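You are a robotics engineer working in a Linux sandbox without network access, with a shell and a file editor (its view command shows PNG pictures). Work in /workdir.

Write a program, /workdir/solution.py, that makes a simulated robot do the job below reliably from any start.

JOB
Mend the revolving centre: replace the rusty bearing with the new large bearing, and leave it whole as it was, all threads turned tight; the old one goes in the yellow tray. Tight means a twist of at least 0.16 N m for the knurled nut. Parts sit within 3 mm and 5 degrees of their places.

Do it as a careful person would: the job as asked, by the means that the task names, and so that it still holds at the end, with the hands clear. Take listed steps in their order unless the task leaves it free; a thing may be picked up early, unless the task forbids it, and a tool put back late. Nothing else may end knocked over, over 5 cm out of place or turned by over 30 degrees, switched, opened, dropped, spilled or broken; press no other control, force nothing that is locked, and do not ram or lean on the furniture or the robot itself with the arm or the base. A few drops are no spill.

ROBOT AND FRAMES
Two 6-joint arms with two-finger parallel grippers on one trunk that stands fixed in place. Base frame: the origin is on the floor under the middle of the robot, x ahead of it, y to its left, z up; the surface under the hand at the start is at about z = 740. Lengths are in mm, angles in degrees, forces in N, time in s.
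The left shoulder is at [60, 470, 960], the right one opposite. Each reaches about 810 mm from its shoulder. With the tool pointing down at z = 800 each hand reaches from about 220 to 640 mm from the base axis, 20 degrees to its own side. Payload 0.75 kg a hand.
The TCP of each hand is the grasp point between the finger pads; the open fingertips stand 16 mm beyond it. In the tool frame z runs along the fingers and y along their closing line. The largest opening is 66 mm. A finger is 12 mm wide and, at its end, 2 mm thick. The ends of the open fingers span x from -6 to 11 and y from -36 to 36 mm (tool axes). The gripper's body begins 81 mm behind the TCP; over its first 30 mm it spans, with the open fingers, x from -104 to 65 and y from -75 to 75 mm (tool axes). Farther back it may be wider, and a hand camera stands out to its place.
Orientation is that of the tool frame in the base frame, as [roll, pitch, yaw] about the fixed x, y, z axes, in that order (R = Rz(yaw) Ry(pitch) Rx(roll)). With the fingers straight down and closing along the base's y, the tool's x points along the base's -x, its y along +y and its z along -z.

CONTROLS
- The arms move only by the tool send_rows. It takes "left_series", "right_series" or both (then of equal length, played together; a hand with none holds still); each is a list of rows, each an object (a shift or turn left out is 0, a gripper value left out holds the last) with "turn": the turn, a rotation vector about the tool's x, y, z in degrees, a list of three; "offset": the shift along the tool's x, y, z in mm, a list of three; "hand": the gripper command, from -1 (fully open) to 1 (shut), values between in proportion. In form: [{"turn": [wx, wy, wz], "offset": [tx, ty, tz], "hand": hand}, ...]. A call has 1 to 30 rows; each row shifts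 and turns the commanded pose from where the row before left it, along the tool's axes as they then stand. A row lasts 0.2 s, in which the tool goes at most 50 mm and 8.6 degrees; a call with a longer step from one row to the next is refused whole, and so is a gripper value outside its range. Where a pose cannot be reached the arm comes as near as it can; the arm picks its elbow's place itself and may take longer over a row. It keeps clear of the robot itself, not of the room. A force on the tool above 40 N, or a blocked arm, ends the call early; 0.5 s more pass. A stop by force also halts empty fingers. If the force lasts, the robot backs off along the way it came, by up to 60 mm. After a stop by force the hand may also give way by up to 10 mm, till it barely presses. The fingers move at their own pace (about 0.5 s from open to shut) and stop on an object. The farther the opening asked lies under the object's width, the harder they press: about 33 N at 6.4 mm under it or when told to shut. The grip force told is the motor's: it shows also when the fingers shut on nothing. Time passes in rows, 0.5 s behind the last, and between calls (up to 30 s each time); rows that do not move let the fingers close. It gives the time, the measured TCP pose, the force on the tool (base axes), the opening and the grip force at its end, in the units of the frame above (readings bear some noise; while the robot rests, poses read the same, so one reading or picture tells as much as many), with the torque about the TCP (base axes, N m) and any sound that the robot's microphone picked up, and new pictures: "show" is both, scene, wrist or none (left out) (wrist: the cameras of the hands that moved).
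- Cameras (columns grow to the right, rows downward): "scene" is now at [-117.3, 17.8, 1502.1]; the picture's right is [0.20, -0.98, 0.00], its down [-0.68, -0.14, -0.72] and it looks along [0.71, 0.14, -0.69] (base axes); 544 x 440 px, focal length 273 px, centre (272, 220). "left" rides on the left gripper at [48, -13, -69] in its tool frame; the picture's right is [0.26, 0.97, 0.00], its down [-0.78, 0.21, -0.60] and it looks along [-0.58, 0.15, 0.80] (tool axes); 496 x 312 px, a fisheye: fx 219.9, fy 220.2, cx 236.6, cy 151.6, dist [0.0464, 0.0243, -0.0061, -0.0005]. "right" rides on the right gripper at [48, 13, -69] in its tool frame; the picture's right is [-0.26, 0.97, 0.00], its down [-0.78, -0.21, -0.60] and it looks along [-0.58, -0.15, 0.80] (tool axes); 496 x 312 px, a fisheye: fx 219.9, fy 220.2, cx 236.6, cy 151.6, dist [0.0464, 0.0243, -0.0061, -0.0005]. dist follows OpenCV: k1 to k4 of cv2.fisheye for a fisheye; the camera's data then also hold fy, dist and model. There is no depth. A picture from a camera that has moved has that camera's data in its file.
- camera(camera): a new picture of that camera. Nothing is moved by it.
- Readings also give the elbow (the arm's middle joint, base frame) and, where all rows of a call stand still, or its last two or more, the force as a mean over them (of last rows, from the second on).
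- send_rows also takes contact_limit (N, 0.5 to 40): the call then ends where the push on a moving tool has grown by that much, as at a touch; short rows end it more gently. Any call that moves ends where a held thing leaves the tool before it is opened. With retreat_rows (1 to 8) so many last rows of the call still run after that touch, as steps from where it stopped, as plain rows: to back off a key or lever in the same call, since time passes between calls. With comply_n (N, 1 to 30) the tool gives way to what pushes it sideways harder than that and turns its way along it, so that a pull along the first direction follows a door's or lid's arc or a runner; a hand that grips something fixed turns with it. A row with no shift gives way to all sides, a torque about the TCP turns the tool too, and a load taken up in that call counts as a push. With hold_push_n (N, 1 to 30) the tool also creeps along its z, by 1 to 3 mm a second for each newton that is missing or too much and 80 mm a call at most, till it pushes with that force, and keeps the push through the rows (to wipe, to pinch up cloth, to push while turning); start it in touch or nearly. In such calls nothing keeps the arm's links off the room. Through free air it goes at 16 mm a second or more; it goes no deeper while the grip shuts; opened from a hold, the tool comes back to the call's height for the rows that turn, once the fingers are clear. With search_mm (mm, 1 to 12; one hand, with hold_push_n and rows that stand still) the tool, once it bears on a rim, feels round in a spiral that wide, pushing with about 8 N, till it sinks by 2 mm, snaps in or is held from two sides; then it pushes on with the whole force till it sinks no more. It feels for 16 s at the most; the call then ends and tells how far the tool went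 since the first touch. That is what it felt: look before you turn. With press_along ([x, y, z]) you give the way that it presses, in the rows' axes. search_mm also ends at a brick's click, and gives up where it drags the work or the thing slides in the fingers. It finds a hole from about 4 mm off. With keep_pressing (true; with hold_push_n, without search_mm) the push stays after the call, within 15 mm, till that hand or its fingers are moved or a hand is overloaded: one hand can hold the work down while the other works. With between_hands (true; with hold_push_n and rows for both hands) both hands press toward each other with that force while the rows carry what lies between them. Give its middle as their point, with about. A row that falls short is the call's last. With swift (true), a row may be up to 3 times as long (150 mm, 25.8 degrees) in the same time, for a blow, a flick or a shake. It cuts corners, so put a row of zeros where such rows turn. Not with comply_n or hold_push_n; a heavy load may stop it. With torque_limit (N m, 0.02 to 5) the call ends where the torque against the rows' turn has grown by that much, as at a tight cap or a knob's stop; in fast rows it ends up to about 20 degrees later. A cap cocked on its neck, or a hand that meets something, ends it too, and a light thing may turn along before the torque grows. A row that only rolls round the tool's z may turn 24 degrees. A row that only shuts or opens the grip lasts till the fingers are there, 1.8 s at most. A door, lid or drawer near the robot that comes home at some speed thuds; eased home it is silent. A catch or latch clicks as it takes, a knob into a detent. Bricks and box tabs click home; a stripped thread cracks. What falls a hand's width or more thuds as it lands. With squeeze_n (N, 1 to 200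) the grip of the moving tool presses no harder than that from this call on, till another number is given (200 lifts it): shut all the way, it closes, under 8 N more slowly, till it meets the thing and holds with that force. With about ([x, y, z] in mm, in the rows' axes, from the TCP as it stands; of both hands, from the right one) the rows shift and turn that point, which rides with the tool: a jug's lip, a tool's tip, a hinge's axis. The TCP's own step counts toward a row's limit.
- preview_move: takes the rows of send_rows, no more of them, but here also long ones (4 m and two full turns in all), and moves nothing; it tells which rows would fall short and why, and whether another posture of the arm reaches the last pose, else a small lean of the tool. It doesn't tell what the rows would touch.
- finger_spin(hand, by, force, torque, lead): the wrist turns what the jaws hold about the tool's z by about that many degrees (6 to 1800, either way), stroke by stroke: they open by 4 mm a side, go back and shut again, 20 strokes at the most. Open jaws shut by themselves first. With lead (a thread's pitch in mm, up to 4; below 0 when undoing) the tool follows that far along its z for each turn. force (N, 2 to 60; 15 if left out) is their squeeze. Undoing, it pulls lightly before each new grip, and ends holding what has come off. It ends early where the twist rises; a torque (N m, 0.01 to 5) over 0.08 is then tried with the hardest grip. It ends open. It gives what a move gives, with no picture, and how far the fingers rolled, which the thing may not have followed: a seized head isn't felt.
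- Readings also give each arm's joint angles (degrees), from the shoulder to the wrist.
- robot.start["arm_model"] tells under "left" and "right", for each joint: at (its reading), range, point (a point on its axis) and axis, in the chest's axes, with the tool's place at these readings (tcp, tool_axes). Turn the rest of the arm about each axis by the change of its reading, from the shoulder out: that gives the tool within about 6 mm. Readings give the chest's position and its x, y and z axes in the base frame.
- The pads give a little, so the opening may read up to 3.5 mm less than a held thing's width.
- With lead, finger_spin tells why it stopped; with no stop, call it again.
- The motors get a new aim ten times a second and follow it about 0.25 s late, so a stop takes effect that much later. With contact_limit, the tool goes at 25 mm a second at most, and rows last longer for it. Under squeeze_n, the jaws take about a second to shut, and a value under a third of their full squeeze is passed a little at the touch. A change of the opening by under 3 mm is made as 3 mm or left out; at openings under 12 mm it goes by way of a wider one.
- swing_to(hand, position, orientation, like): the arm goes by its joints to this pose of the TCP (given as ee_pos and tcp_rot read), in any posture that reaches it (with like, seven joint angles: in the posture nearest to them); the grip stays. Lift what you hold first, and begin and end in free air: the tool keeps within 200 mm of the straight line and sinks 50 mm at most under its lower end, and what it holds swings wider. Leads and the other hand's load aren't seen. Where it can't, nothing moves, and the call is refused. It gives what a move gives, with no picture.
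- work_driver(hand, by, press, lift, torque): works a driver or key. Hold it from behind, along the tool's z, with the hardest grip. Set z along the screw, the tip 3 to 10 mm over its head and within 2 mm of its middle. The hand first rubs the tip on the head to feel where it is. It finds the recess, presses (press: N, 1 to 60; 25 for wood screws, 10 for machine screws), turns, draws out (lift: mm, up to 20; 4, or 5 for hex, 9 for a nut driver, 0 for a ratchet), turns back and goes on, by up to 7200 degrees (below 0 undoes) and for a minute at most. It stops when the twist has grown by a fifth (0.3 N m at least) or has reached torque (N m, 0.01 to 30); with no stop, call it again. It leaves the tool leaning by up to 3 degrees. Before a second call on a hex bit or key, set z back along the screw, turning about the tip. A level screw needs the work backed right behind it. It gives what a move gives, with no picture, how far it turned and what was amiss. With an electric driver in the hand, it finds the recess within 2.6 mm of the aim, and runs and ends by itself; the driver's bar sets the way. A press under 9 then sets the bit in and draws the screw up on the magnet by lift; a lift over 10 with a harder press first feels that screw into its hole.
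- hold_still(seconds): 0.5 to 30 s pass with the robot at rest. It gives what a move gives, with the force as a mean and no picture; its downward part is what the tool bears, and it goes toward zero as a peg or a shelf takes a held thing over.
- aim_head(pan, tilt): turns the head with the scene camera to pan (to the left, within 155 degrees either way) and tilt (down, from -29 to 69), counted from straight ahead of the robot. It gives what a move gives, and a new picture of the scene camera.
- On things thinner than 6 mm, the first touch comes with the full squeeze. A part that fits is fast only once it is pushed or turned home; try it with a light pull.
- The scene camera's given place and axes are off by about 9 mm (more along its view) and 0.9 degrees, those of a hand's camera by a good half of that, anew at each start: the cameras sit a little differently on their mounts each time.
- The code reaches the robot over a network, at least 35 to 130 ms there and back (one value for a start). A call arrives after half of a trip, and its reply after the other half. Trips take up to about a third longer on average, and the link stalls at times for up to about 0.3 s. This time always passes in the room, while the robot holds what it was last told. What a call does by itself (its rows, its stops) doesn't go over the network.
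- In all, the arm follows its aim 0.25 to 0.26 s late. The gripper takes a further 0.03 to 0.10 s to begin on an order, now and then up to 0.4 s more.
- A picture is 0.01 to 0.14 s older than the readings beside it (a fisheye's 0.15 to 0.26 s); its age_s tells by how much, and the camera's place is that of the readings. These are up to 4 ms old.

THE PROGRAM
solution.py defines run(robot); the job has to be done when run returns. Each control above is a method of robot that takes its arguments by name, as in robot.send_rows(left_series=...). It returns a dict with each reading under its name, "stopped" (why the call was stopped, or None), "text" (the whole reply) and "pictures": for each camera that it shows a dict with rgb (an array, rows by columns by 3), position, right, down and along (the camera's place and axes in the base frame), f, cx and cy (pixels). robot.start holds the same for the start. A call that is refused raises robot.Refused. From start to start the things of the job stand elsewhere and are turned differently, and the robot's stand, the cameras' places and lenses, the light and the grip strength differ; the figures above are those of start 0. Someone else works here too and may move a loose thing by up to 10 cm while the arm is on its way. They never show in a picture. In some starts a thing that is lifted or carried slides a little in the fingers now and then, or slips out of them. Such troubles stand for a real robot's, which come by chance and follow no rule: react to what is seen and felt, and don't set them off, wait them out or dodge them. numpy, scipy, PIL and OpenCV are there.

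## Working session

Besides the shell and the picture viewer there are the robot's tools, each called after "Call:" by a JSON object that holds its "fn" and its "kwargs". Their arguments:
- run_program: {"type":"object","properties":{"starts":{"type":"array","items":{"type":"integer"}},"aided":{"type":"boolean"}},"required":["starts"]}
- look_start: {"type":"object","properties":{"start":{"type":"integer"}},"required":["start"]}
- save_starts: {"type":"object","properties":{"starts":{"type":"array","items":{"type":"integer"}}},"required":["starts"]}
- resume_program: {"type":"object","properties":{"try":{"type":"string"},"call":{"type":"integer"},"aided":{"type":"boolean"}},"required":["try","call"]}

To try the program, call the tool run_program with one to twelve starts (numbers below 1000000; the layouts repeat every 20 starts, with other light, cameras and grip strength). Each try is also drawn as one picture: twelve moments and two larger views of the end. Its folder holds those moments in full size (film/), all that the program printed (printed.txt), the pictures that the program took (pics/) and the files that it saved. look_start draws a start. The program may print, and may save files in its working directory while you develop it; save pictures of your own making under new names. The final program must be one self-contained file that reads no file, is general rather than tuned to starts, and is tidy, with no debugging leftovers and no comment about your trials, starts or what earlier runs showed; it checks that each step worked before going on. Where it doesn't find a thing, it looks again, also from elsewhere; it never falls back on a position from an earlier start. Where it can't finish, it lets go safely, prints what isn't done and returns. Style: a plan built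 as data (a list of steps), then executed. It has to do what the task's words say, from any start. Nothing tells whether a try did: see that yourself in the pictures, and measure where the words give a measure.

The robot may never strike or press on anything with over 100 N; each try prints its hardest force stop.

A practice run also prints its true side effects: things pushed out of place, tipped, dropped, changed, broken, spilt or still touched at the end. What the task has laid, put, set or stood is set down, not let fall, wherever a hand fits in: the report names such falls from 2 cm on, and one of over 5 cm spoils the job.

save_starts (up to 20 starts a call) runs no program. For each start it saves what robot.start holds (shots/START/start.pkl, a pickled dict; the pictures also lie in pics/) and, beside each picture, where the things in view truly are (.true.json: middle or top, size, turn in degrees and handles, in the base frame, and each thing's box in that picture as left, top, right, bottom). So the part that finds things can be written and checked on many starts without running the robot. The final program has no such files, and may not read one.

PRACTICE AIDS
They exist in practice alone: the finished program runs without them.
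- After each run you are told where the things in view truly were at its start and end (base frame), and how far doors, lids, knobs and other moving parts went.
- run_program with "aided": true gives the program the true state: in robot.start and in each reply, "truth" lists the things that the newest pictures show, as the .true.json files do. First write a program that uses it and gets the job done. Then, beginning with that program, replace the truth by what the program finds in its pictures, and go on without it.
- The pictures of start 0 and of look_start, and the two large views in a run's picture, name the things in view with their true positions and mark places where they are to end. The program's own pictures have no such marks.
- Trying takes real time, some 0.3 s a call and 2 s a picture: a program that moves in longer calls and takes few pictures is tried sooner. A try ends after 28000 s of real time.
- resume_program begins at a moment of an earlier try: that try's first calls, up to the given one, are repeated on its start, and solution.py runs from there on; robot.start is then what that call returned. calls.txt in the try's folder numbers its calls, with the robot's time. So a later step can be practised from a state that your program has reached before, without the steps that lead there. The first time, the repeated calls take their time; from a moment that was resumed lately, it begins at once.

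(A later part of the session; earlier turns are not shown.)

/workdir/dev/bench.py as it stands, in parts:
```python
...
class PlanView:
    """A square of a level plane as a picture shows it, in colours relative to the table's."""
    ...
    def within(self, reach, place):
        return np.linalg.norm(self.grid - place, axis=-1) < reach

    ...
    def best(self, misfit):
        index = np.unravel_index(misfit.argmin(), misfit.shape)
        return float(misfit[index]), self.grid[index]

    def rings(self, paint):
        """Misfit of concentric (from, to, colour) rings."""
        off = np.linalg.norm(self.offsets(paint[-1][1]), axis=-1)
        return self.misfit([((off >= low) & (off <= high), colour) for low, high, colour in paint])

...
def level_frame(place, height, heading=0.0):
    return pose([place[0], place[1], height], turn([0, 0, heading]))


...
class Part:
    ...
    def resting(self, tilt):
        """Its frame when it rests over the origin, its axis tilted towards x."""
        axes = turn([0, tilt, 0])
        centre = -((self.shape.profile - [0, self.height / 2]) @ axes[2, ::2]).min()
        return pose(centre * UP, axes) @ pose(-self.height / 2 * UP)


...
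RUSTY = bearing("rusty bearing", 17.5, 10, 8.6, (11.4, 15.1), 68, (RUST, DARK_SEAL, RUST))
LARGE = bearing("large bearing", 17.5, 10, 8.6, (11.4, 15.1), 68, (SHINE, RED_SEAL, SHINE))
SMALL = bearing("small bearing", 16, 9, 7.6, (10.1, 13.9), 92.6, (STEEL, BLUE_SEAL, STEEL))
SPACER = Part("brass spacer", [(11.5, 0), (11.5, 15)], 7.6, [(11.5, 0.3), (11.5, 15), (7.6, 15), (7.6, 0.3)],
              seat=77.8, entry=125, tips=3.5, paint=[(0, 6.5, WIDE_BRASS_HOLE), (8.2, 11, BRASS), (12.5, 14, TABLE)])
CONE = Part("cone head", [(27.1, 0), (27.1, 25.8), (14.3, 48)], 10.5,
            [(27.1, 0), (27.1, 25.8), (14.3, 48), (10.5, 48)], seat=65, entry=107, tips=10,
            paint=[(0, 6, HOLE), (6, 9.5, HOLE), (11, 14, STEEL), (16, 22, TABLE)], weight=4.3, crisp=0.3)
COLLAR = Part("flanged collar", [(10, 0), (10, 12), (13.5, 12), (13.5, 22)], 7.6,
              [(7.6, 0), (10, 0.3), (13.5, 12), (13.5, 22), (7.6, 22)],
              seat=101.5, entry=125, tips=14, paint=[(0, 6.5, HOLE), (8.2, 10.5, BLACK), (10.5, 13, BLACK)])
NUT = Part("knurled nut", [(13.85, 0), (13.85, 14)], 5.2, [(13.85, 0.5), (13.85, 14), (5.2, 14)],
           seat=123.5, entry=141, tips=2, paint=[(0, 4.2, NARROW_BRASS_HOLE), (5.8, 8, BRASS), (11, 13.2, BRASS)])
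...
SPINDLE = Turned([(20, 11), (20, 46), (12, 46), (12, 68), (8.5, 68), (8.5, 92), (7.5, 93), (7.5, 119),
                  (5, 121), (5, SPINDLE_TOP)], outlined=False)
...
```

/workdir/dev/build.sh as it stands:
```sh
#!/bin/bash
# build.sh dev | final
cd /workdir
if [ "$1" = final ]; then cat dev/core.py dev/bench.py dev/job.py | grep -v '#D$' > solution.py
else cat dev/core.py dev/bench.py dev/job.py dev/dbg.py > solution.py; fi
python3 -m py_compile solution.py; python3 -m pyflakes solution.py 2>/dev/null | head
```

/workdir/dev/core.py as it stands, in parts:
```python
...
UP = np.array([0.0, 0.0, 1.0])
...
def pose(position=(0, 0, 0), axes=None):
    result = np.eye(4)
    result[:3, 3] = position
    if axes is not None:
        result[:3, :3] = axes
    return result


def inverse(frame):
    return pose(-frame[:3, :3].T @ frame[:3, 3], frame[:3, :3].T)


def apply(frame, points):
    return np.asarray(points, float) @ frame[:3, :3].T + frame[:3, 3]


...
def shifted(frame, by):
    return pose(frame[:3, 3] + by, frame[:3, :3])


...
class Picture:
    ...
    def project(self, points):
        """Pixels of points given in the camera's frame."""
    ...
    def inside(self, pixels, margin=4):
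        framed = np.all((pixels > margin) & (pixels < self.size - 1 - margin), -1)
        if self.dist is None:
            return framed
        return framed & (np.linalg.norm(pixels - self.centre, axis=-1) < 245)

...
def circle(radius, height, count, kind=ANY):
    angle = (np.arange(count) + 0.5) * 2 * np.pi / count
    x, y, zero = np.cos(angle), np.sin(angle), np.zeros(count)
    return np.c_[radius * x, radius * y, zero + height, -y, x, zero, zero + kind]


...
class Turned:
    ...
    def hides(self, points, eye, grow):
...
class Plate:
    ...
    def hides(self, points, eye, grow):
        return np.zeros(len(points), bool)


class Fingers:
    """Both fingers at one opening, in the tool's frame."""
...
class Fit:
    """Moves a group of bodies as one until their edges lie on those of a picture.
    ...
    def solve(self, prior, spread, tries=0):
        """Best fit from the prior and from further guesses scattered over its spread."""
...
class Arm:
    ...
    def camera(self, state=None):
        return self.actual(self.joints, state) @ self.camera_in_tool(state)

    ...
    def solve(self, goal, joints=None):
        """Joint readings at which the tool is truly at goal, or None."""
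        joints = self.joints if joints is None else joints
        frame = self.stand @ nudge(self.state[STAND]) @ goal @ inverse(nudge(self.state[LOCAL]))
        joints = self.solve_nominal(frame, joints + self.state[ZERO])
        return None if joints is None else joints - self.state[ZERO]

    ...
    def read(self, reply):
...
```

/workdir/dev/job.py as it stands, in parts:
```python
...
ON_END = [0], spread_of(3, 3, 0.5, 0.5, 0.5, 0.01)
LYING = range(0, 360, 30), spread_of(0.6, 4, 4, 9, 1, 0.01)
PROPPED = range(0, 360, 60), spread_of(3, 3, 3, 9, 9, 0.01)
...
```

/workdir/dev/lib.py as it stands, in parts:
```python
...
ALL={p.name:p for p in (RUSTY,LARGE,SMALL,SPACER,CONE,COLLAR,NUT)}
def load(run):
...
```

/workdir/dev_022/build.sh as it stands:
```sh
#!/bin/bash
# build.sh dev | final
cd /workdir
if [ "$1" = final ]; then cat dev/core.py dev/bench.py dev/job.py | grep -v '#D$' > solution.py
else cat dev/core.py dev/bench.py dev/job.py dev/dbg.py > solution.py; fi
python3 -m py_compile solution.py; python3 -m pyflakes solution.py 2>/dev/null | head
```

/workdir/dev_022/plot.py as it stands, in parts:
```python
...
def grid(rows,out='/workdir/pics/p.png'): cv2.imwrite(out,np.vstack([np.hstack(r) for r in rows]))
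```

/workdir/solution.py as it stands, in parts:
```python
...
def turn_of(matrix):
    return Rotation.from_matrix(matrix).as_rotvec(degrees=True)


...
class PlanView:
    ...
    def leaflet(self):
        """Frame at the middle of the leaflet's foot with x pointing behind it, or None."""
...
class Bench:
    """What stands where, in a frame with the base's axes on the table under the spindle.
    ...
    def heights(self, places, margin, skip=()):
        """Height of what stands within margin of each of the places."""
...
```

View /workdir/pics/m360b.png

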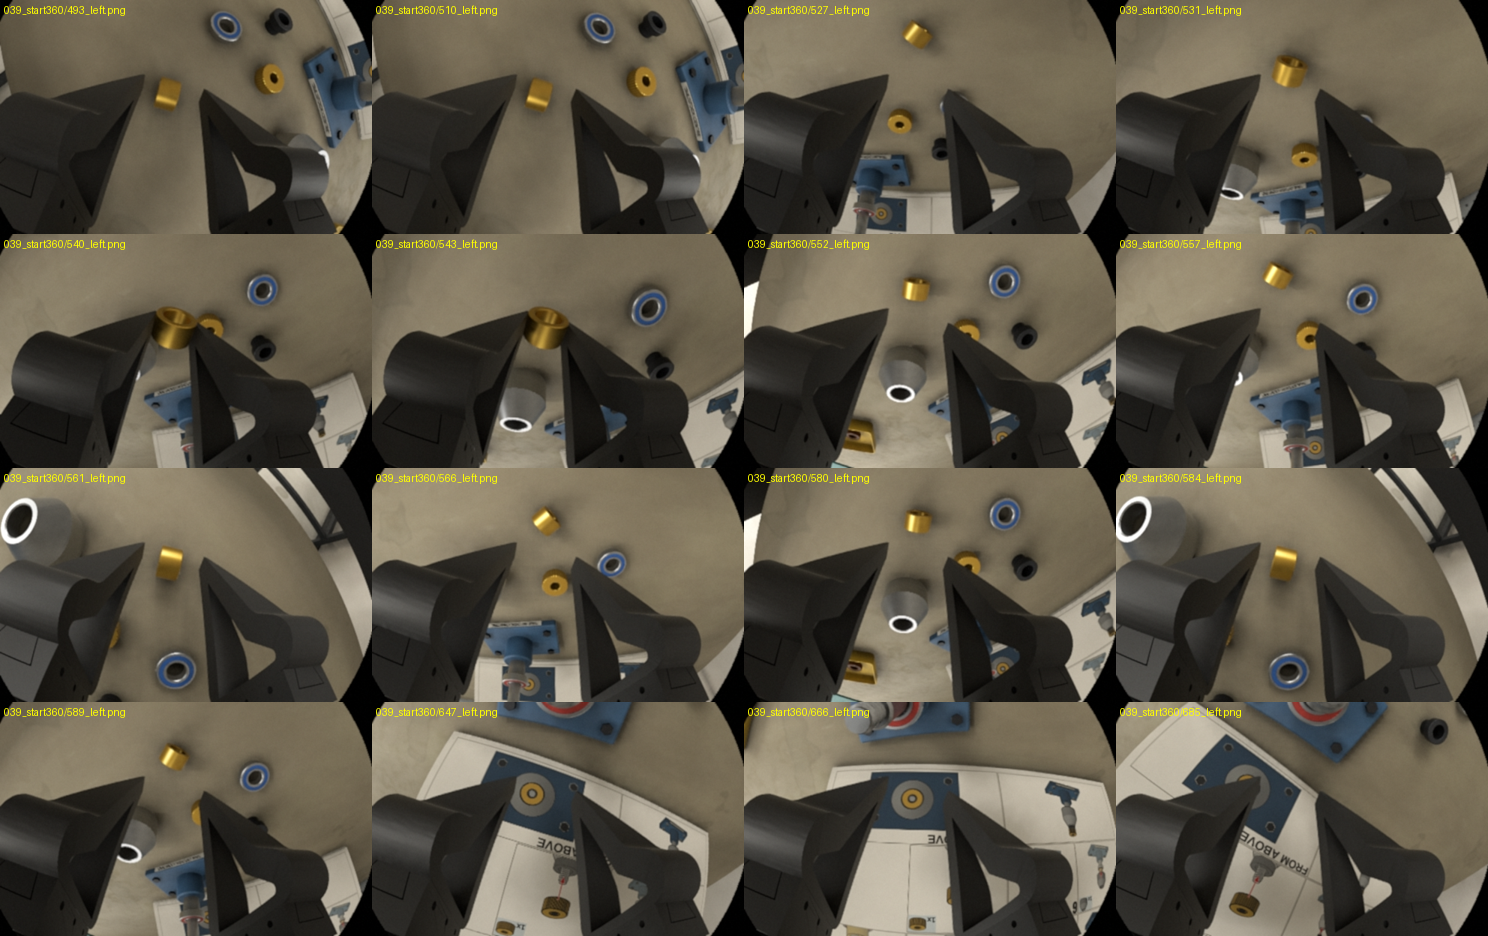

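```bash
cd /workdir; sed -n 93,406p dev/core.py
```

```text
# ---------------------------------------------------------------- pictures

class Picture:
    def __init__(self, data):
        self.rgb = data["rgb"]
        self.smooth = cv2.GaussianBlur(self.rgb.astype(np.float32), (0, 0), 0.7)
        self.focal = np.array([data["f"], data.get("fy", data["f"])])
        self.centre = np.array([data["cx"], data["cy"]])
        self.dist = data.get("dist")
        self.size = np.array(self.rgb.shape[1::-1])
        axes = np.c_[data["right"], data["down"], data["along"]]
        self.frame = pose(data["position"], Rotation.from_matrix(axes).as_matrix())

    def _stretch(self, angle):
        k, s = self.dist, angle * angle
        return 1 + s * (k[0] + s * (k[1] + s * (k[2] + s * k[3])))

    def project(self, points):
        """Pixels of points given in the camera's frame."""
        if self.dist is None:
            return points[..., :2] / np.maximum(points[..., 2:], 1) * self.focal + self.centre
        off = np.hypot(points[..., 0], points[..., 1]) + 1e-9
        angle = np.minimum(np.arctan2(off, points[..., 2]), 1.6)
        scale = angle * self._stretch(angle) / off
        return points[..., :2] * scale[..., None] * self.focal + self.centre

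    def inside(self, pixels, margin=4):
        framed = np.all((pixels > margin) & (pixels < self.size - 1 - margin), -1)
        if self.dist is None:
            return framed
        return framed & (np.linalg.norm(pixels - self.centre, axis=-1) < 245)

    def sample(self, pixels, image=None):
        x, y = pixels[..., 0].astype(np.float32), pixels[..., 1].astype(np.float32)
        return cv2.remap(self.smooth if image is None else image, x, y, cv2.INTER_LINEAR,
                         borderMode=cv2.BORDER_REPLICATE)


# ---------------------------------------------------------------- edge models

ANY, BLUE, DARK = 0, 1, 2


def segment(start, end, count, kind=ANY):
    """Edge samples as rows of point, direction and kind."""
    start, end = np.array(start, float), np.array(end, float)
    share = ((np.arange(count) + 0.5) / count)[:, None]
    along = np.tile((end - start) / np.linalg.norm(end - start), (count, 1))
    return np.c_[start + share * (end - start), along, np.full(count, kind)]


def circle(radius, height, count, kind=ANY):
    angle = (np.arange(count) + 0.5) * 2 * np.pi / count
    x, y, zero = np.cos(angle), np.sin(angle), np.zeros(count)
    return np.c_[radius * x, radius * y, zero + height, -y, x, zero, zero + kind]


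def limbs(low, high, eye, count):
    """The two outlines of a cylinder or cone between two (radius, height) points."""
    taper = (high[0] - low[0]) / (high[1] - low[1])
    cosine = (low[0] + taper * (eye[2] - low[1])) / (np.hypot(eye[0], eye[1]) + 1e-9)
    if abs(cosine) > 0.95:
        return np.zeros((0, 7))
    edges = []
    for side in (1, -1):
        angle = np.arctan2(eye[1], eye[0]) + side * np.arccos(cosine)
        out = np.array([np.cos(angle), np.sin(angle)])
        edges.append(segment(np.r_[low[0] * out, low[1]], np.r_[high[0] * out, high[1]], count))
    return np.vstack(edges)


class Turned:
    """A body of revolution: its outer profile as (radius, height) from the foot up, and its bore."""

    def __init__(self, profile, bore=0.0, rings=(), outlined=True):
        self.profile = np.array(profile, float)
        self.bore = bore
        self.rings = rings
        self.outlined = outlined
        self.radius = self.profile[:, 0].max()
        self.height = self.profile[-1, 1]

    def edges(self, eye):
        found = [np.zeros((0, 7))]
        for radius, height in self.rings:
            found.append(circle(radius, height, int(12 + 2.2 * radius)))
        for low, high in zip(self.profile[:-1], self.profile[1:]):
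            if self.outlined and high[1] - low[1] > 3:
                found.append(limbs(low, high, eye, int((high[1] - low[1]) / 2.5)))
        return np.vstack(found)

    def hides(self, points, eye, grow):
        levels = self.profile[:, 1] + 1e-6 * np.arange(len(self.profile))
        heights = np.linspace(levels[0] - grow, levels[-1] + grow, int(levels[-1] - levels[0]) + 3)
        radii = np.interp(heights, levels, self.profile[:, 0]) + grow
        ray = eye - points
        rise = np.where(np.abs(ray[:, 2]) < 1e-3, 1e-3, ray[:, 2])
        share = (heights - points[:, 2:]) / rise[:, None]
        off = np.hypot(points[:, :1] + share * ray[:, :1], points[:, 1:2] + share * ray[:, 1:2])
        hit = ((off < radii) & (off > self.bore - grow) & (share > 0) & (share < 1)).any(1)
        share = -(points[:, :2] * ray[:, :2]).sum(1) / ((ray[:, :2] ** 2).sum(1) + 1e-9)
        near = points + np.clip(share, 0, 1)[:, None] * ray
        wall = np.interp(near[:, 2], heights, radii, left=-1, right=-1)
        return hit | ((np.hypot(near[:, 0], near[:, 1]) < wall) & (share > 0) & (share < 1))


class Plate:
    """The stand's blue plate with its four bolts and its label."""
    HALF = (40.2, 60.2)
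    BOLT = (26.2, 46.5)
    TOP = 11.1

    def edges(self, eye):
        found = []
        for out in np.array([[1, 0], [0, 1], [-1, 0], [0, -1]]):
            side = np.array([-out[1], out[0]])
            half, length = np.abs(out) @ self.HALF, np.abs(side) @ self.HALF - 4
            facing = eye[:2] @ out > half
            height = 1.2 if facing else 8.8
            edge = segment(np.r_[out * half - side * length, height],
                           np.r_[out * half + side * length, height], int(0.7 * length), BLUE)
            if out[0] == -1:
                edge = edge[np.abs(np.abs(edge[:, 1]) - 40.5) > 4.5]
                if facing:
                    edge[np.abs(edge[:, 1]) < 40, 2] = 8.3
            found.append(edge)
        angle = np.radians(60 * np.arange(7))
        for bolt in np.array([[1, 1], [1, -1], [-1, 1], [-1, -1]]) * self.BOLT:
            corners = bolt + 5.78 * np.c_[np.cos(angle), np.sin(angle)]
            for a, b in zip(corners[:-1], corners[1:]):
                middle = (a + b) / 2
                height = self.TOP if (eye[:2] - middle) @ (middle - bolt) > 0 else 14.4
                found.append(segment(np.r_[b, height], np.r_[a, height], 3, BLUE))
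        return np.vstack(found)

    def hides(self, points, eye, grow):
        return np.zeros(len(points), bool)


class Fingers:
    """Both fingers at one opening, in the tool's frame."""
    BLADE = ConvexHull([(-1.2, 0, 16), (8.6, 0, 16), (8.6, 2.2, 16), (-1.2, 2.2, 16), (-29, 7.5, -60),
                        (20, 5.6, -40), (20, 27, -40), (-29, 27, -60), (15, 8, -64)]).equations
    KNUCKLE = ConvexHull([(x, y, z) for y in (6, 36) for x, z in
                          ((20, -39), (26.5, -45), (28, -51), (25, -58), (25, -81), (-20, -81))]).equations

    def __init__(self, opening):
        self.half = opening / 2

    def edges(self, eye):
        found = []
        for side in (1, -1):
            for start, end, count in (((7.5, 0, 16), (0, 0, 16), 10),
                                      ((-1.85, 0.23, 14), (-19.2, 5, -34), 36),
                                      ((13.73, 13.5, -10), (8.95, 3.1, 14), 24)):
                ends = (np.array([start, end]) + [0, self.half, 0]) * [1, side, 1]
                found.append(segment(*ends[::side], count, DARK))
        return np.vstack(found)

    def hides(self, points, eye, grow):
        hit = np.zeros(len(points), bool)
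        for side in (1, -1):
            start = points * [1, side, 1] - [0, self.half, 0]
            ray = eye * [1, side, 1] - [0, self.half, 0] - start
            for faces in (self.BLADE, self.KNUCKLE):
                outside = start @ faces[:, :3].T + faces[:, 3] - grow
                closing = ray @ faces[:, :3].T
                share = -outside / np.where(np.abs(closing) < 1e-9, 1e-9, closing)
                enter = np.maximum(np.where(closing < 0, share, 0).max(1), 0)
                hit |= enter < np.minimum(np.where(closing >= 0, share, 1).min(1), 1)
        return hit


# ---------------------------------------------------------------- fitting models to a picture

class Fit:
    """Moves a group of bodies as one until their edges lie on those of a picture.

    bodies are (shape, frame in the group); screens are (shape, frame in the camera) that hide them.
    """

    def __init__(self, picture, bodies, screens=()):
        self.picture, self.bodies, self.screens = picture, bodies, screens

    def visible(self, frame):
        eye = inverse(frame)[:3, 3]
        found = []
        for shape, place in self.bodies:
            edges = shape.edges(apply(inverse(place), eye))
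            if isinstance(shape, Turned):
                edges = edges[~shape.hides(edges[:, :3], apply(inverse(place), eye), -0.35)]
            edges[:, :3], edges[:, 3:6] = apply(place, edges[:, :3]), edges[:, 3:6] @ place[:3, :3].T
            for other, spot in self.bodies:
                if other is not shape and len(edges):
                    back = inverse(spot)
                    grow = 1.2 if isinstance(shape, Plate) else -0.2
                    edges = edges[~other.hides(apply(back, edges[:, :3]), apply(back, eye), grow)]
            found.append(edges)
        edges = np.vstack(found)
        points = apply(frame, edges[:, :3])
        seen = self.picture.inside(self.picture.project(points))
        for shape, place in self.screens:
            back = inverse(place)
            seen &= ~shape.hides(apply(back, points), back[:3, 3], 1.0)
        return edges[seen]

    def pixels(self, frame, edges):
        spots = self.picture.project(apply(frame, edges[:, :3]))
        along = self.picture.project(apply(frame, edges[:, :3] + 0.3 * edges[:, 3:6])) - spots
        along /= np.linalg.norm(along, axis=1)[:, None] + 1e-9
        return spots, along

    def contrast(self, spots, along, kinds, reach):
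        """Edge strength across each sample, by half pixels."""
        across = along[:, ::-1] * [-1, 1]
        steps = np.arange(-reach - 1.5, reach + 1.6, 0.5)
        line = spots[:, None] + steps[None, :, None] * across[:, None]
        colour = sum(self.picture.sample(line + side * along[:, None]) for side in (-1, 0, 1)) / 3
        change = (colour[:, 4:] + colour[:, 3:-1] - colour[:, 1:-3] - colour[:, :-4]) / 3
        strength = np.select([kinds[:, None] == BLUE, kinds[:, None] == DARK],
                             [change[..., 0] - change[..., 2], change.mean(2)],
                             0.6 * np.linalg.norm(change, axis=2))
        return steps[2:-2], np.maximum(strength, 0), across

    def match(self, frame, edges, reach):
        spots, along = self.pixels(frame, edges)
        steps, strength, across = self.contrast(spots, along, edges[:, 6], reach)
        middle = strength[:, 1:-1]
        peak = (middle >= strength[:, :-2]) & (middle > strength[:, 2:])
        merit = peak * np.sqrt(middle) * np.exp(-0.5 * (steps[1:-1] / (0.7 * reach)) ** 2)
        rows, best = np.arange(len(edges)), merit.argmax(1) + 1
        a, b, c = (strength[rows, best + k] for k in (-1, 0, 1))
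        offset = steps[best] + 0.25 * np.clip((a - c) / np.minimum(a - 2 * b + c, -1e-6), -1, 1)
        weight = np.clip((b - 1.5) / 6, 0, 1) * (merit.max(1) > 0)
        return spots + offset[:, None] * across, across, weight

    def refine(self, prior, spread, step, reaches):
        """Step from the prior pose, its information, and the weight and share of matched samples."""
        stiffness = np.linalg.inv(spread)
        for reach in reaches:
            edges = self.visible(prior @ nudge(step))
            if len(edges) < 12:
                return step, np.zeros((6, 6)), 0.0, 0.0
            targets, across, weight = self.match(prior @ nudge(step), edges, reach)

            def miss(x):
                spots = self.picture.project(apply(prior @ nudge(x), edges[:, :3]))
                return ((spots - targets) * across).sum(1)

            error, jacobian = slope(miss, step)
            for _ in range(4):
                trust = weight / (1 + (error / (0.25 * reach + 0.2)) ** 2) ** 2 / max(1, reach / 3) ** 2
                information = jacobian.T @ (jacobian * trust[:, None])
                change = np.linalg.solve(information + stiffness,
                                         jacobian.T @ (trust * error) + stiffness @ step)
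                step, error = step - change, error - jacobian @ change
        close = np.exp(-0.5 * (error / 0.8) ** 2)
        return step, information, float((close * weight).sum()), float((close * np.sqrt(weight)).mean())

    def solve(self, prior, spread, tries=0):
        """Best fit from the prior and from further guesses scattered over its spread."""
        edges = self.visible(prior)
        if len(edges) < 12:
            return Found(prior, np.zeros(6), np.zeros((6, 6)), 0.0, 0.0)
        guesses = [np.zeros(6)]
        if tries:
            guesses += self.scatter(prior, spread, edges, tries)
        results = [self.refine(prior, spread, guess, (6, 4, 3)) for guess in guesses]
        stiffness = np.linalg.inv(spread)
        step = max(results, key=lambda r: r[2] - 0.5 * r[0] @ stiffness @ r[0])[0]
        return Found(prior, *self.refine(prior, spread, step, (2.5, 2)))

    def scatter(self, prior, spread, edges, keep):
        """The steps out of many random ones whose edges lie best on the blurred picture's."""
        edges = edges[::len(edges) // 150 + 1]
        spots, along = self.pixels(prior, edges)
        across = along[:, ::-1] * [-1, 1]
        _, jacobian = slope(lambda x: self.picture.project(apply(prior @ nudge(x), edges[:, :3])).ravel(),
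                            np.zeros(6))
        random = np.random.default_rng(0)
        root = np.linalg.cholesky(spread)
        steps = random.normal(size=(4000, 6)) @ root.T * 1.2
        for blur, shrink in ((2.5, 0.25), (1.5, 0.08), (1.0, 0)):
            image = cv2.GaussianBlur(self.picture.smooth, (0, 0), blur)
            moved = spots + (steps @ jacobian.T).reshape(len(steps), -1, 2)
            change = (self.picture.sample(moved + blur * across, image)
                      - self.picture.sample(moved - blur * across, image))
            strength = np.select([edges[:, 6] == BLUE, edges[:, 6] == DARK],
                                 [change[..., 0] - change[..., 2], change.mean(2)],
                                 0.4 * np.linalg.norm(change, axis=2))
            order = np.argsort(-np.clip(strength, -25, 25).mean(1))
            if shrink:
                steps = np.repeat(steps[order[:40]], 50, 0)
                steps += random.normal(size=steps.shape) @ root.T * shrink
        chosen = []
        for index in order:
            if all(np.abs(jacobian @ (steps[index] - other)).max() > 3 for other in chosen):
                chosen.append(steps[index])
            if len(chosen) == keep:
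                break
        return chosen


class Found:
    def __init__(self, prior, step, information, weight, share):
        self.frame = prior @ nudge(step)
        self.step, self.information, self.weight, self.share = step, information, weight, share


def spread_of(*sigmas):
    return np.diag(np.square(np.array(sigmas, float)))


# ---------------------------------------------------------------- one arm
```

```bash
cd /workdir; python3 - <<'E'
import cv2,numpy as np
P='runs/039_start360/pics/%d_left.png'
L=[(277,(247,62)),(282,(226,105)),(310,(222,52)),(314,(225,123)),(336,(242,66)),(340,(225,128)),(489,(242,62)),(493,(225,125)),(557,(217,55)),(561,(227,127)),(580,(232,70)),(584,(224,128))]
T=[]
for n,(x,y) in L:
    im=cv2.imread(P%n)[y-40:y+40,x-40:x+40];im=cv2.resize(im,None,fx=3,fy=3,interpolation=cv2.INTER_CUBIC);cv2.putText(im,str(n),(4,16),0,.6,(255,255,255),2);T.append(im)
cv2.imwrite('pics/z360.png',np.vstack([np.hstack(T[0::2]),np.hstack(T[1::2])]))
E
cat dev/plan_knock.txt; cat dev/lib.py; sed -n 23,92p dev/core.py
```

```text
PLAN[:3]+[("knock",knock,COLLAR,180),("stand",stand,COLLAR),("knock",knock,NUT,90),("stand",stand,NUT),PLAN[3],("knock",knock,CONE,90),("stand",stand,CONE)]+PLAN[4:6]+[("knock",knock,SPACER,90),("stand",stand,SPACER),("knock",knock,SMALL,90),("stand",stand,SMALL)]
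import pickle,sys,glob,os,numpy as np,cv2
src=''.join(open('/workdir/dev/%s.py'%n).read() for n in ('core','bench','job'))
def say(*a): pass
FITS=[]
exec(src)
np.set_printoptions(precision=2,suppress=True,linewidth=170)
ALL={p.name:p for p in (RUSTY,LARGE,SMALL,SPACER,CONE,COLLAR,NUT)}
def load(run):
    d=pickle.load(open('/workdir/runs/%s/log.pkl'%run,'rb'));by={n:r for n,name,k,r in d['log']}
    out=[]
    for i,s in enumerate(d['shots']):
        s=dict(s);s['v']=i+1;s['pic']=Picture(by[s['n']]['pictures'][s['side']]);s['run']=run
        cam_in_tool=inverse(s['tool'])@s['cam'];s['screens']=[(Fingers(s['opening']),inverse(cam_in_tool))]
        if s['held']: s['screens'].append((ALL[s['held']].outline,inverse(cam_in_tool)@s['hold']))
        s['true']={n:(np.array(t['centre'])-[d['C'][0],d['C'][1],740+ALL[n].height/2],t['tilt']) for n,t in s['truth'].items() if n in ALL}
        out.append(s)
    return d,out
def _unpack(v):
    if isinstance(v,tuple) and len(v)==2 and isinstance(v[0],str) and v[0]=='PART': return ALL[v[1]]
    if isinstance(v,dict): return {_unpack(k):_unpack(x) for k,x in v.items()}
    if isinstance(v,(list,set)): return type(v)(_unpack(x) for x in v)
    return v
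# ---------------------------------------------------------------- geometry

def turn(vector):
    """Rotation matrix of a rotation vector in degrees."""
    return cv2.Rodrigues(np.radians(np.asarray(vector, float)))[0]


def turn_of(matrix):
    return Rotation.from_matrix(matrix).as_rotvec(degrees=True)


def pose(position=(0, 0, 0), axes=None):
    result = np.eye(4)
    result[:3, 3] = position
    if axes is not None:
        result[:3, :3] = axes
    return result


def inverse(frame):
    return pose(-frame[:3, :3].T @ frame[:3, 3], frame[:3, :3].T)


def apply(frame, points):
    return np.asarray(points, float) @ frame[:3, :3].T + frame[:3, 3]


def nudge(step):
    """Frame of a six-vector: shift in mm, then turn in degrees."""
    return pose(step[:3], turn(step[3:6]))


def step_of(frame):
    return np.r_[frame[:3, 3], turn_of(frame[:3, :3])]


def gap(goal, now):
    """Shift and turn from one pose to another, in the axes they are given in."""
    return np.r_[goal[:3, 3] - now[:3, 3], turn_of(goal[:3, :3] @ now[:3, :3].T)]


def shifted(frame, by):
    return pose(frame[:3, 3] + by, frame[:3, :3])


def slope(function, at, size=1e-3):
    base = function(at)
    return base, np.array([(function(at + size * e) - base) / size for e in np.eye(len(at))]).T


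def hand_axes(heading, lean=0.0):
    """Fingers down, the camera looking towards heading, the tips leaning that way."""
    return turn([0, 0, heading]) @ turn([0, -lean, 0]) @ np.diag([-1.0, 1.0, -1.0])


def eased(move, pace):
    """Shares of a move, one a row, that begin and end slowly."""
    count = int(np.ceil(1.3 * max(np.linalg.norm(move[:3]) / pace, np.linalg.norm(move[3:]) / 6.5, 0.1)))
    shares = (np.arange(count) + 1) / count
    return shares - 0.6 * np.sin(2 * np.pi * shares) / (2 * np.pi)


def tilt_of(frame):
    return 90 - elevation(frame[:3, 2])


def elevation(vector):
    return np.degrees(np.arctan2(vector[2], np.hypot(vector[0], vector[1])))
```

View /workdir/pics/z360.png

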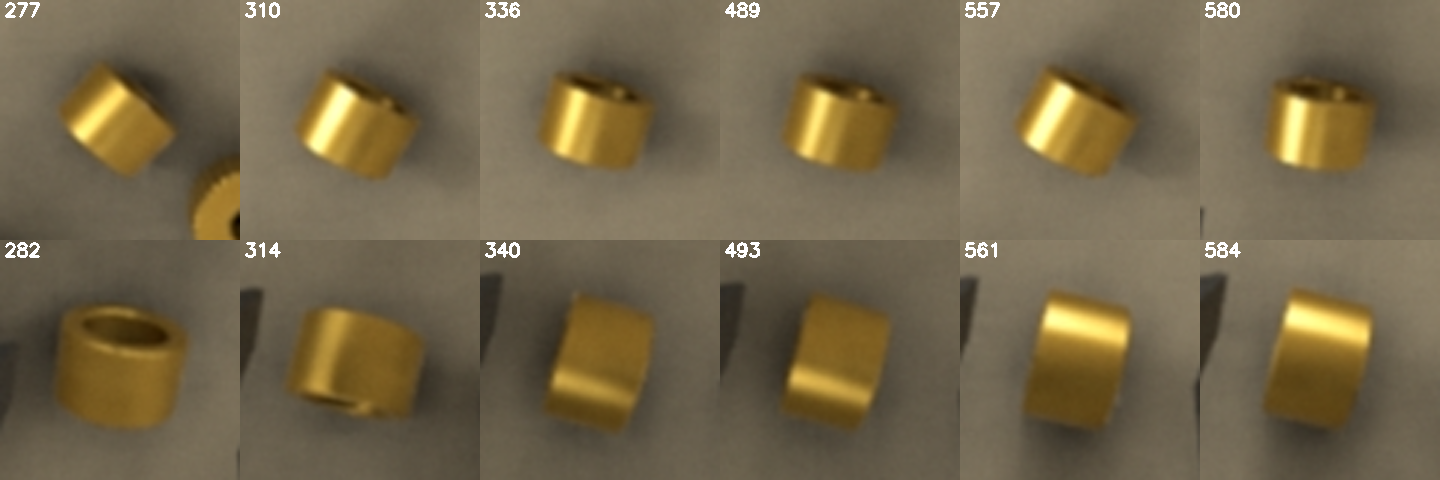

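```bash
cd /workdir
cat > dev/an15.py <<'E'
exec(open('/workdir/dev/lib.py').read())
import json
def pic(run,n,side='left'):
    d=json.load(open('/workdir/runs/%s/pics/%03d_%s.json'%(run,n,side)));d['rgb']=cv2.imread('/workdir/runs/%s/pics/%03d_%s.png'%(run,n,side))[:,:,::-1].copy();return Picture(d)
def ray(p,uv):
    from scipy.optimize import least_squares
    r=least_squares(lambda x:p.project(np.r_[x,1.0])-uv,[0,0]).x;return np.r_[r,1]/np.linalg.norm(np.r_[r,1])
if __name__=='__main__':
  part=SPACER;centre=pose(part.height/2*UP)
  for n,uv in [(277,(247,62)),(310,(222,52)),(336,(242,66)),(489,(242,62)),(557,(217,55)),(580,(232,70))]:
    p=pic('039_start360',n);cam=shifted(p.frame,-740*UP);d=cam[:3,:3]@ray(p,np.array(uv,float))
    fit=Fit(p,[(part.shape,inverse(centre))])
    for dz in (-8,0,8):
        c=shifted(cam,dz*UP);place=c[:3,3]+d*(11.5-c[2,3])/d[2];out=[]
        for h in LYING[0]:
            f=fit.solve(inverse(c)@level_frame(place,0,h)@part.resting(90)@centre,LYING[1],3);w=c@f.frame
            out.append((f.share,f.weight,np.degrees(np.arctan2(w[1,2],w[0,2]))%180))
        print(n,dz,' '.join('%.2f/%d@%d'%o for o in sorted(out,reverse=True)[:9]))
E
python3 dev/an15.py
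```

```text
277 -8 0.38/34@101 0.34/31@17 0.34/33@101 0.34/31@18 0.33/32@100 0.33/29@13 0.32/30@13 0.32/29@100 0.31/29@86
277 0 0.39/40@103 0.38/38@105 0.38/35@101 0.37/35@100 0.35/31@21 0.35/33@12 0.35/30@13 0.33/31@20 0.28/27@86
277 8 0.59/61@102 0.57/53@103 0.57/58@101 0.55/51@104 0.40/36@12 0.40/37@11 0.34/29@24 0.32/30@22 0.28/27@45
310 -8 0.46/45@37 0.43/42@37 0.41/42@37 0.38/36@31 0.36/31@119 0.34/28@120 0.33/20@37 0.29/24@145 0.28/24@137
310 0 0.47/43@128 0.46/41@37 0.46/43@127 0.45/43@37 0.43/43@37 0.38/33@148 0.37/32@148 0.34/21@37 0.28/23@3
310 8 0.70/65@127 0.69/66@127 0.54/47@36 0.52/45@37 0.51/50@36 0.49/50@36 0.48/43@35 0.47/43@130 0.47/44@130
336 -8 0.56/52@52 0.55/51@50 0.53/52@52 0.52/51@50 0.42/38@139 0.42/37@139 0.33/28@130 0.32/27@130 0.30/27@91
336 0 0.53/51@52 0.52/50@51 0.51/51@52 0.46/42@139 0.46/42@139 0.43/41@43 0.36/34@131 0.36/32@130 0.33/27@179
336 8 0.70/65@140 0.70/64@140 0.69/64@139 0.60/57@52 0.58/58@52 0.58/56@51 0.57/57@51 0.36/30@92 0.36/32@91
489 -8 0.58/52@52 0.56/51@51 0.55/53@52 0.53/51@51 0.42/36@140 0.29/25@148 0.28/24@89 0.28/21@1 0.27/25@73
489 0 0.57/52@51 0.56/51@52 0.54/51@52 0.54/52@51 0.44/39@142 0.43/39@141 0.38/33@141 0.37/32@140 0.33/27@168
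489 8 0.69/62@140 0.69/62@140 0.68/61@139 0.67/60@139 0.60/55@51 0.59/56@52 0.59/54@51 0.58/55@51 0.36/28@92
557 -8 0.44/40@126 0.43/39@126 0.43/41@36 0.40/35@35 0.40/41@36 0.40/33@29 0.33/19@32 0.30/25@146 0.30/24@149
557 0 0.50/46@127 0.50/46@127 0.46/44@36 0.45/39@35 0.44/40@130 0.43/44@36 0.36/31@140 0.35/20@34 0.34/31@27
557 8 0.73/68@126 0.73/68@126 0.50/46@130 0.50/46@130 0.50/43@36 0.49/48@36 0.48/29@38 0.48/48@36 0.42/32@29
580 -8 0.45/38@36 0.44/42@37 0.42/42@37 0.39/35@125 0.39/35@125 0.37/18@31 0.36/32@28 0.35/30@27 0.30/25@140
580 0 0.51/42@36 0.48/46@37 0.46/45@37 0.44/39@127 0.43/39@126 0.41/35@133 0.38/23@36 0.35/29@144 0.30/27@18
580 8 0.66/60@127 0.66/59@127 0.54/46@37 0.51/49@37 0.49/49@37 0.44/40@132 0.44/40@132 0.33/22@36 0.29/25@16
```

```bash
cd /workdir; cat > /tmp/t.py <<'E'
import sys;sys.path.insert(0,'/workdir/dev')
from an15 import *
b=Bench(pic('039_start360',4,'scene'));print(b.frame[:3,3],b.leaflet is not None and (b.leaflet[:2,3],turn_of(b.leaflet[:3,:3])))
for n in (644,647,666,685):
    p=pic('039_start360',n);cam=inverse(b.frame)@p.frame;print(n,cam[:3,3])
for n,uv in((647,(213,121)),(666,(224,130)),(685,(172,102))):
    p=pic('039_start360',n);cam=inverse(b.frame)@p.frame;d=cam[:3,:3]@ray(p,np.array(uv,float));q=cam[:3,3]+d*(12-cam[2,3])/d[2];print(n,q,b.heights(q[:2],0))
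E
python3 /tmp/t.py; ls dev/plan.txt dev/faults.txt 2>&1; bash dev/build.sh dev
```

```text
[508. 148. 740.] (array([ 88.36, 103.92]), array([ 0.,  0., -8.]))
644 [-19.8 -61.1 126. ]
647 [ 29.4  -7.  171.6]
666 [ 21.5  12.3 185.1]
685 [ 36.  -10.4 176.3]
647 [142.06 -16.66  12.  ] 140.33289580808193
666 [142.   -20.85  12.  ] 141.26560268458593
685 [137.01 -21.47  12.  ] 132.52665267068258
ls: cannot access 'dev/plan.txt': No such file or directory
ls: cannot access 'dev/faults.txt': No such file or directory
```

Call:
{"fn": "run_program", "kwargs": {"starts": [360,362,329], "aided": true}}

```text
start 360: the program ran to its end; ended at 1137 s after 610 calls; force stops 0; side effects: none; picture: runs/040_start360/film.png
truly, at the start (base frame, mm): large bearing middle [541.0, 14.0, 745.0], turned 93.0 degrees; cone head middle [530.0, 140.0, 829.0], turned -90.0 degrees; flanged collar middle [530.0, 140.0, 852.0], turned -90.0 degrees; knurled nut middle [530.0, 140.0, 871.0], turned -90.0 degrees; scrap tray top [451.0, -113.0, 744.0], turned -55.0 degrees; yellow tray middle [451.0, -113.0, 752.0], turned -55.0 degrees
truly, at the end (base frame, mm): cone head middle [530.0, 139.0, 830.0], turned -91.0 degrees; flanged collar middle [530.0, 140.0, 853.0], turned -90.0 degrees; knurled nut middle [530.0, 140.0, 871.0], turned 21.0 degrees; rusty bearing middle [454.0, -110.0, 749.0], turned -131.0 degrees; scrap tray top [451.0, -110.0, 744.0], turned -56.0 degrees
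mount: the large bearing has left the fingers

start 362: the program ran to its end; ended at 1150 s after 606 calls; force stops 0; side effects: none; picture: runs/040_start362/film.png
truly, at the start (base frame, mm): large bearing middle [568.0, 30.0, 745.0], turned -21.0 degrees; cone head middle [480.0, 90.0, 829.0], turned -90.0 degrees; knurled nut middle [480.0, 90.0, 871.0], turned -90.0 degrees; scrap tray top [342.0, 26.0, 744.0], turned -27.0 degrees; yellow tray middle [342.0, 26.0, 752.0], turned -27.0 degrees
truly, at the end (base frame, mm): cone head middle [480.0, 90.0, 830.0], turned -90.0 degrees; flanged collar middle [480.0, 90.0, 853.0], turned 2.0 degrees; knurled nut middle [480.0, 90.0, 871.0], turned 154.0 degrees; rusty bearing middle [343.0, 25.0, 749.0], turned -105.0 degrees; scrap tray top [342.0, 24.0, 744.0], turned -27.0 degrees
remove: the flanged collar has left the fingers
mount: the large bearing is no longer where it was

start 329: the program ran to its end; ended at 1272 s after 686 calls; force stops 0; side effects: none; picture: runs/040_start329/film.png
truly, at the start (base frame, mm): large bearing middle [354.0, -43.0, 745.0], turned -97.0 degrees; cone head middle [430.0, -10.0, 829.0], turned -90.0 degrees; flanged collar middle [430.0, -10.0, 852.0], turned -90.0 degrees; knurled nut middle [430.0, -10.0, 871.0], turned -90.0 degrees; scrap tray top [341.0, -328.0, 744.0], turned -106.0 degrees; yellow tray middle [341.0, -328.0, 752.0], turned -106.0 degrees; leaflet middle [745.0, -37.0, 873.0], turned -73.0 degrees
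truly, at the end (base frame, mm): large bearing middle [430.0, -10.0, 813.0], turned -30.0 degrees; cone head middle [430.0, -9.0, 829.0], turned -96.0 degrees; flanged collar middle [430.0, -10.0, 852.0], turned 13.0 degrees; knurled nut middle [430.0, -10.0, 871.0], turned 152.0 degrees; rusty bearing middle [343.0, -324.0, 749.0], turned 126.0 degrees; scrap tray top [341.0, -328.0, 744.0], turned -106.0 degrees; yellow tray middle [341.0, -328.0, 752.0], turned -106.0 degrees
mount: the small bearing has left the fingers
mount: the flanged collar has left the fingers
recover: the flanged collar has left the fingers
```

```bash
cd /workdir; cat > /tmp/t.py <<'E'
import sys;sys.path.insert(0,'/workdir/dev')
from an15 import *
b=Bench(pic('039_start360',4,'scene'));b.stack={LARGE:68};b.places={}
part=SPACER;T=[]
for n in (644,647,663,666,682,685):
    p=pic('039_start360',n);cam=shifted(p.frame,-np.array([530,140,740-6]))
    a=cam[:3,:3]@ray(p,np.array([240,62.]));place=(cam[:3,3]+a*(15-cam[2,3])/a[2])[:2]
    view=PlanView(p,cam,place,100,0.8*part.height,1.0)
    mis=np.minimum(view.rings(part.paint),view.rings(part.patch)+0.1)
    m,q=view.best(mis+~view.within(35,place)+(b.heights(view.grid,0,[part])>15))
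    print(n,place,'%.2f'%m,q,b.heights(q,0))
    im=p.rgb[:,:,::-1].copy();uv=p.project(apply(inverse(cam),np.r_[q,12]));cv2.circle(im,tuple(int(x) for x in uv),6,(0,0,255),1);cv2.putText(im,str(n),(4,16),0,.6,(255,255,255),2);T.append(im[:220])
cv2.imwrite('/workdir/pics/z.png',np.vstack([np.hstack(T[0::2]),np.hstack(T[1::2])]))
E
python3 /tmp/t.py; grep -n -B2 -A2 -i 'stop' runs/039_start362/calls.txt | head; head -5 runs/039_start362/calls.txt; ls runs/039_start362/pics | grep png | tr '\n' ' ' | sed 's/.png//g; s/_left//g'
```

```text
644 [ -4.11 -89.96] 0.44 [  20.89 -107.96] 0.0
647 [62.55 -0.24] 0.50 [61.55 -2.24] 0.0
663 [ 37.11 143.35] 0.44 [ 36.11 177.35] 0.0
666 [54.73  7.13] 0.50 [ 59.73 -10.87] 0.0
682 [39.94 27.68] 0.50 [56.94  6.68] 0.0
685 [54.09 13.4 ] 0.48 [64.09  2.4 ] 0.0
1 1.6 s swing_to
2 3.2 s swing_to
3 4.4 s aim_head
4 4.5 s camera
5 5.6 s send_rows
000 000_right 000_scene 003_scene 004_scene 009 014 019 024 031 041 054 064 075 088 098 108 121 131 134 145 157 160 169 186 189 198 213 217 225 239 242 250 254 272 275 282 286 290 302 305 314 318 329 349 352 356 369 372 376 384 402 405 409 420 437 440 444 457 460_scene 463 467 479 481_scene 484 487 490 493 496 501 506 508_scene 511 514 517 520 523 526 529 532 536 539 543 546 549 552 555 558 562 565 568 571 574 577 580 583 586 589 592 596 609 612 619 623 634 650 654 658 667 680 683 688 693 695_scene 698 702 711 729 739 748 758 767 776 786 795 805 815 830 
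```

View /workdir/pics/z.png

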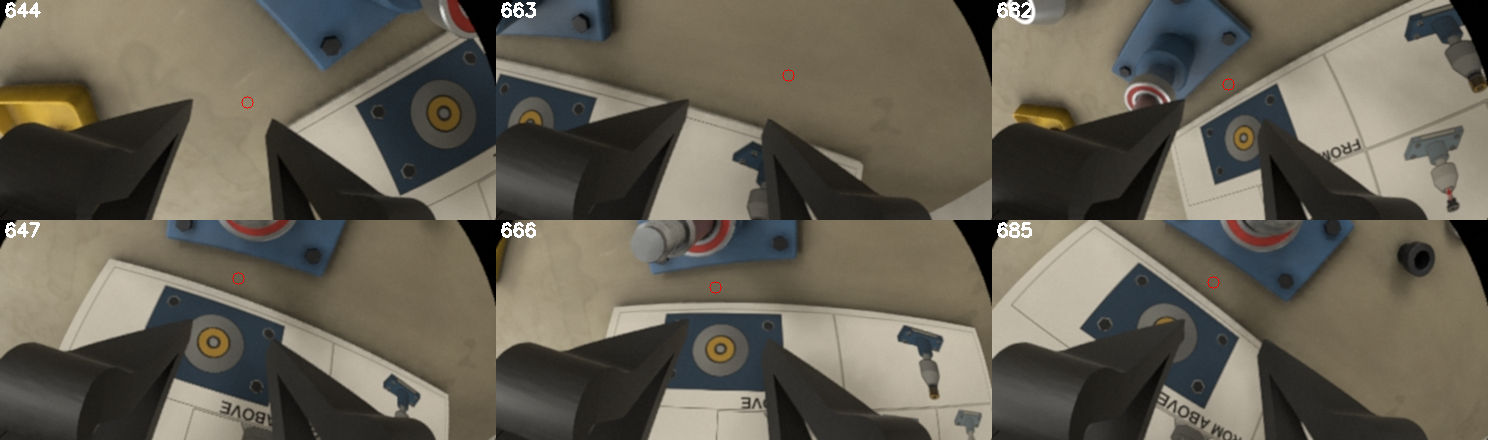

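```bash
cd /workdir; nproc
cat > dev/an16.py <<'E'
exec(open('/workdir/dev/lib.py').read())
from multiprocessing import Pool
def collect(run):
    try: d,S=load(run)
    except Exception as e: return []
    out=[];seen=set()
    for s in S:
        if s['held']: continue
        for n,(c,t) in s['true'].items():
            c=c+ALL[n].height/2*UP
            if t<10 or c[2]>45 or c[2]<0: continue
            q=apply(inverse(s['cam']),c);uv=s['pic'].project(q)
            if np.linalg.norm(q)<185 and q[2]>0 and s['pic'].inside(uv,25) and not any(sh.hides(apply(inverse(pl),q[None]),inverse(pl)[:3,3],6)[0] for sh,pl in s['screens']):
                key=(n,tuple(np.round(s['cam'][:3,3]/8)),tuple(np.round(c/5)))
                if key in seen: continue
                seen.add(key)
                out.append(dict(run=run,v=s['v'],part=n,c=c,t=t,cam=s['cam'],pic=s['pic'],opening=s['opening'],tool=s['tool'],others={m:x for m,x in s['true'].items() if m!=n}))
    return out
if __name__=='__main__':
    runs=[os.path.basename(os.path.dirname(f)) for f in sorted(glob.glob('/workdir/runs/0[234]*/log.pkl')) if int(f.split('/')[3][:3])>=22]
    with Pool(4) as P: R=sum(P.map(collect,runs),[])
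    for r in R: r['pic']=r['pic'].__dict__|{'smooth':None}
    pickle.dump(R,open('/workdir/dev/fallen.pkl','wb'))
    import collections
    print(len(runs),len(R),collections.Counter((r['part'],int(round(r['t']/15)*15)) for r in R))
E
time python3 dev/an16.py
```

```text
2
108 203 Counter({('flanged collar', 75): 39, ('cone head', 90): 27, ('knurled nut', 90): 23, ('flanged collar', 180): 22, ('small bearing', 90): 19, ('flanged collar', 90): 17, ('cone head', 120): 15, ('knurled nut', 180): 10, ('rusty bearing', 180): 7, ('brass spacer', 45): 6, ('small bearing', 180): 6, ('large bearing', 180): 3, ('brass spacer', 90): 3, ('rusty bearing', 15): 3, ('brass spacer', 180): 3})
real	0m13.522s
user	0m12.152s
sys	0m6.887s
```

```bash
cd /workdir; cat > dev/an17.py <<'E'
exec(open('/workdir/dev/lib.py').read())
import json
from multiprocessing import Pool
cv2.setNumThreads(1)
def mkpic(d):
    p=Picture.__new__(Picture);p.__dict__.update(d);p.smooth=cv2.GaussianBlur(p.rgb.astype(np.float32),(0,0),0.7);return p
def screens_of(r): return [(Fingers(r['opening']),inverse(inverse(r['tool'])@r['cam']))]
def cands(r,place,part,crowded):
    p=mkpic(r['pic']);camera=inverse(r['cam']);centre=pose(part.height/2*UP)
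    fit=Fit(p,[(part.shape,inverse(centre))],screens_of(r)+[(SPINDLE,camera)])
    rests=[(0,ON_END)]+[(180,ON_END)]*(not part.reversible)+[(t,LYING) for t in part.lying]+[(20,PROPPED),(45,PROPPED)]*crowded
    ground=11.1*(abs(place[0])<40 and abs(place[1])<60)
    out=[]
    for tilt,(hs,sp) in rests:
        for h in hs:
            f=fit.solve(camera@level_frame(place,ground,h)@part.resting(tilt)@centre,sp,3)
            out.append((f.share,f.weight,r['cam']@f.frame@inverse(centre)))
    return out
def pos(r):
    rng=np.random.default_rng(r['v']);part=ALL[r['part']]
    return cands(r,r['c'][:2]+rng.normal(size=2)*2.5,part,min(abs(r['t']-x) for x in (0,180,*part.lying))>8)
def neg(r):
    rng=np.random.default_rng(r['v']+1);p=mkpic(r['pic']);out=[]
    part=[SPACER,NUT,COLLAR,CONE,SMALL,RUSTY,LARGE][rng.integers(7)]
    own=r['c'] if part.name==r['part'] else r['others'].get(part.name,(np.array([999,0,0]),))[0]
    v=PlanView(p,r['cam'],r['c'],90,10,3.0,screens_of(r));g=np.abs(cv2.Laplacian(cv2.GaussianBlur(v.tone[...,2],(0,0),1.5),-1))
    ok=(cv2.erode(v.seen.astype(np.uint8),np.ones((9,9)))>0)&~v.within(45,own[:2])
    if not ok.any(): return None
    w=(g[ok]+1e-3)**1.5;place=v.grid[ok][rng.choice(ok.sum(),p=w/w.sum())]
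    return part.name,place,cands(r,place,part,True)
if __name__=='__main__':
    R=pickle.load(open('/workdir/dev/fallen.pkl','rb'))
    with Pool(2) as P: A=P.map(pos,R);B=P.map(neg,R)
    pickle.dump((A,B),open('/workdir/dev/cands.pkl','wb'))
E
export OMP_NUM_THREADS=1 OPENBLAS_NUM_THREADS=1; time timeout 570 python3 dev/an17.py
```

```text
multiprocessing.pool.RemoteTraceback: 
"""
Traceback (most recent call last):
  File "/workdir/dev/an17.py", line 21, in pos
    return cands(r,r['c'][:2]+rng.normal(size=2)*2.5,part,min(abs(r['t']-x) for x in (0,180,*part.lying))>8)
  File "/workdir/dev/an17.py", line 11, in cands
    rests=[(0,ON_END)]+[(180,ON_END)]*(not part.reversible)+[(t,LYING) for t in part.lying]+[(20,PROPPED),(45,PROPPED)]*crowded
                                                                                            ~~~~~~~~~~~~~~~~~~~~~~~~~~~^~~~~~~~
TypeError: can't multiply sequence by non-int of type 'numpy.bool'
"""

The above exception was the direct cause of the following exception:

Traceback (most recent call last):
  File "/workdir/dev/an17.py", line 33, in <module>
    with Pool(2) as P: A=P.map(pos,R);B=P.map(neg,R)
                         ~~~~~^^^^^^^
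TypeError: can't multiply sequence by non-int of type 'numpy.bool'

real	1m22.202s
user	2m25.832s
sys	0m5.207s
```

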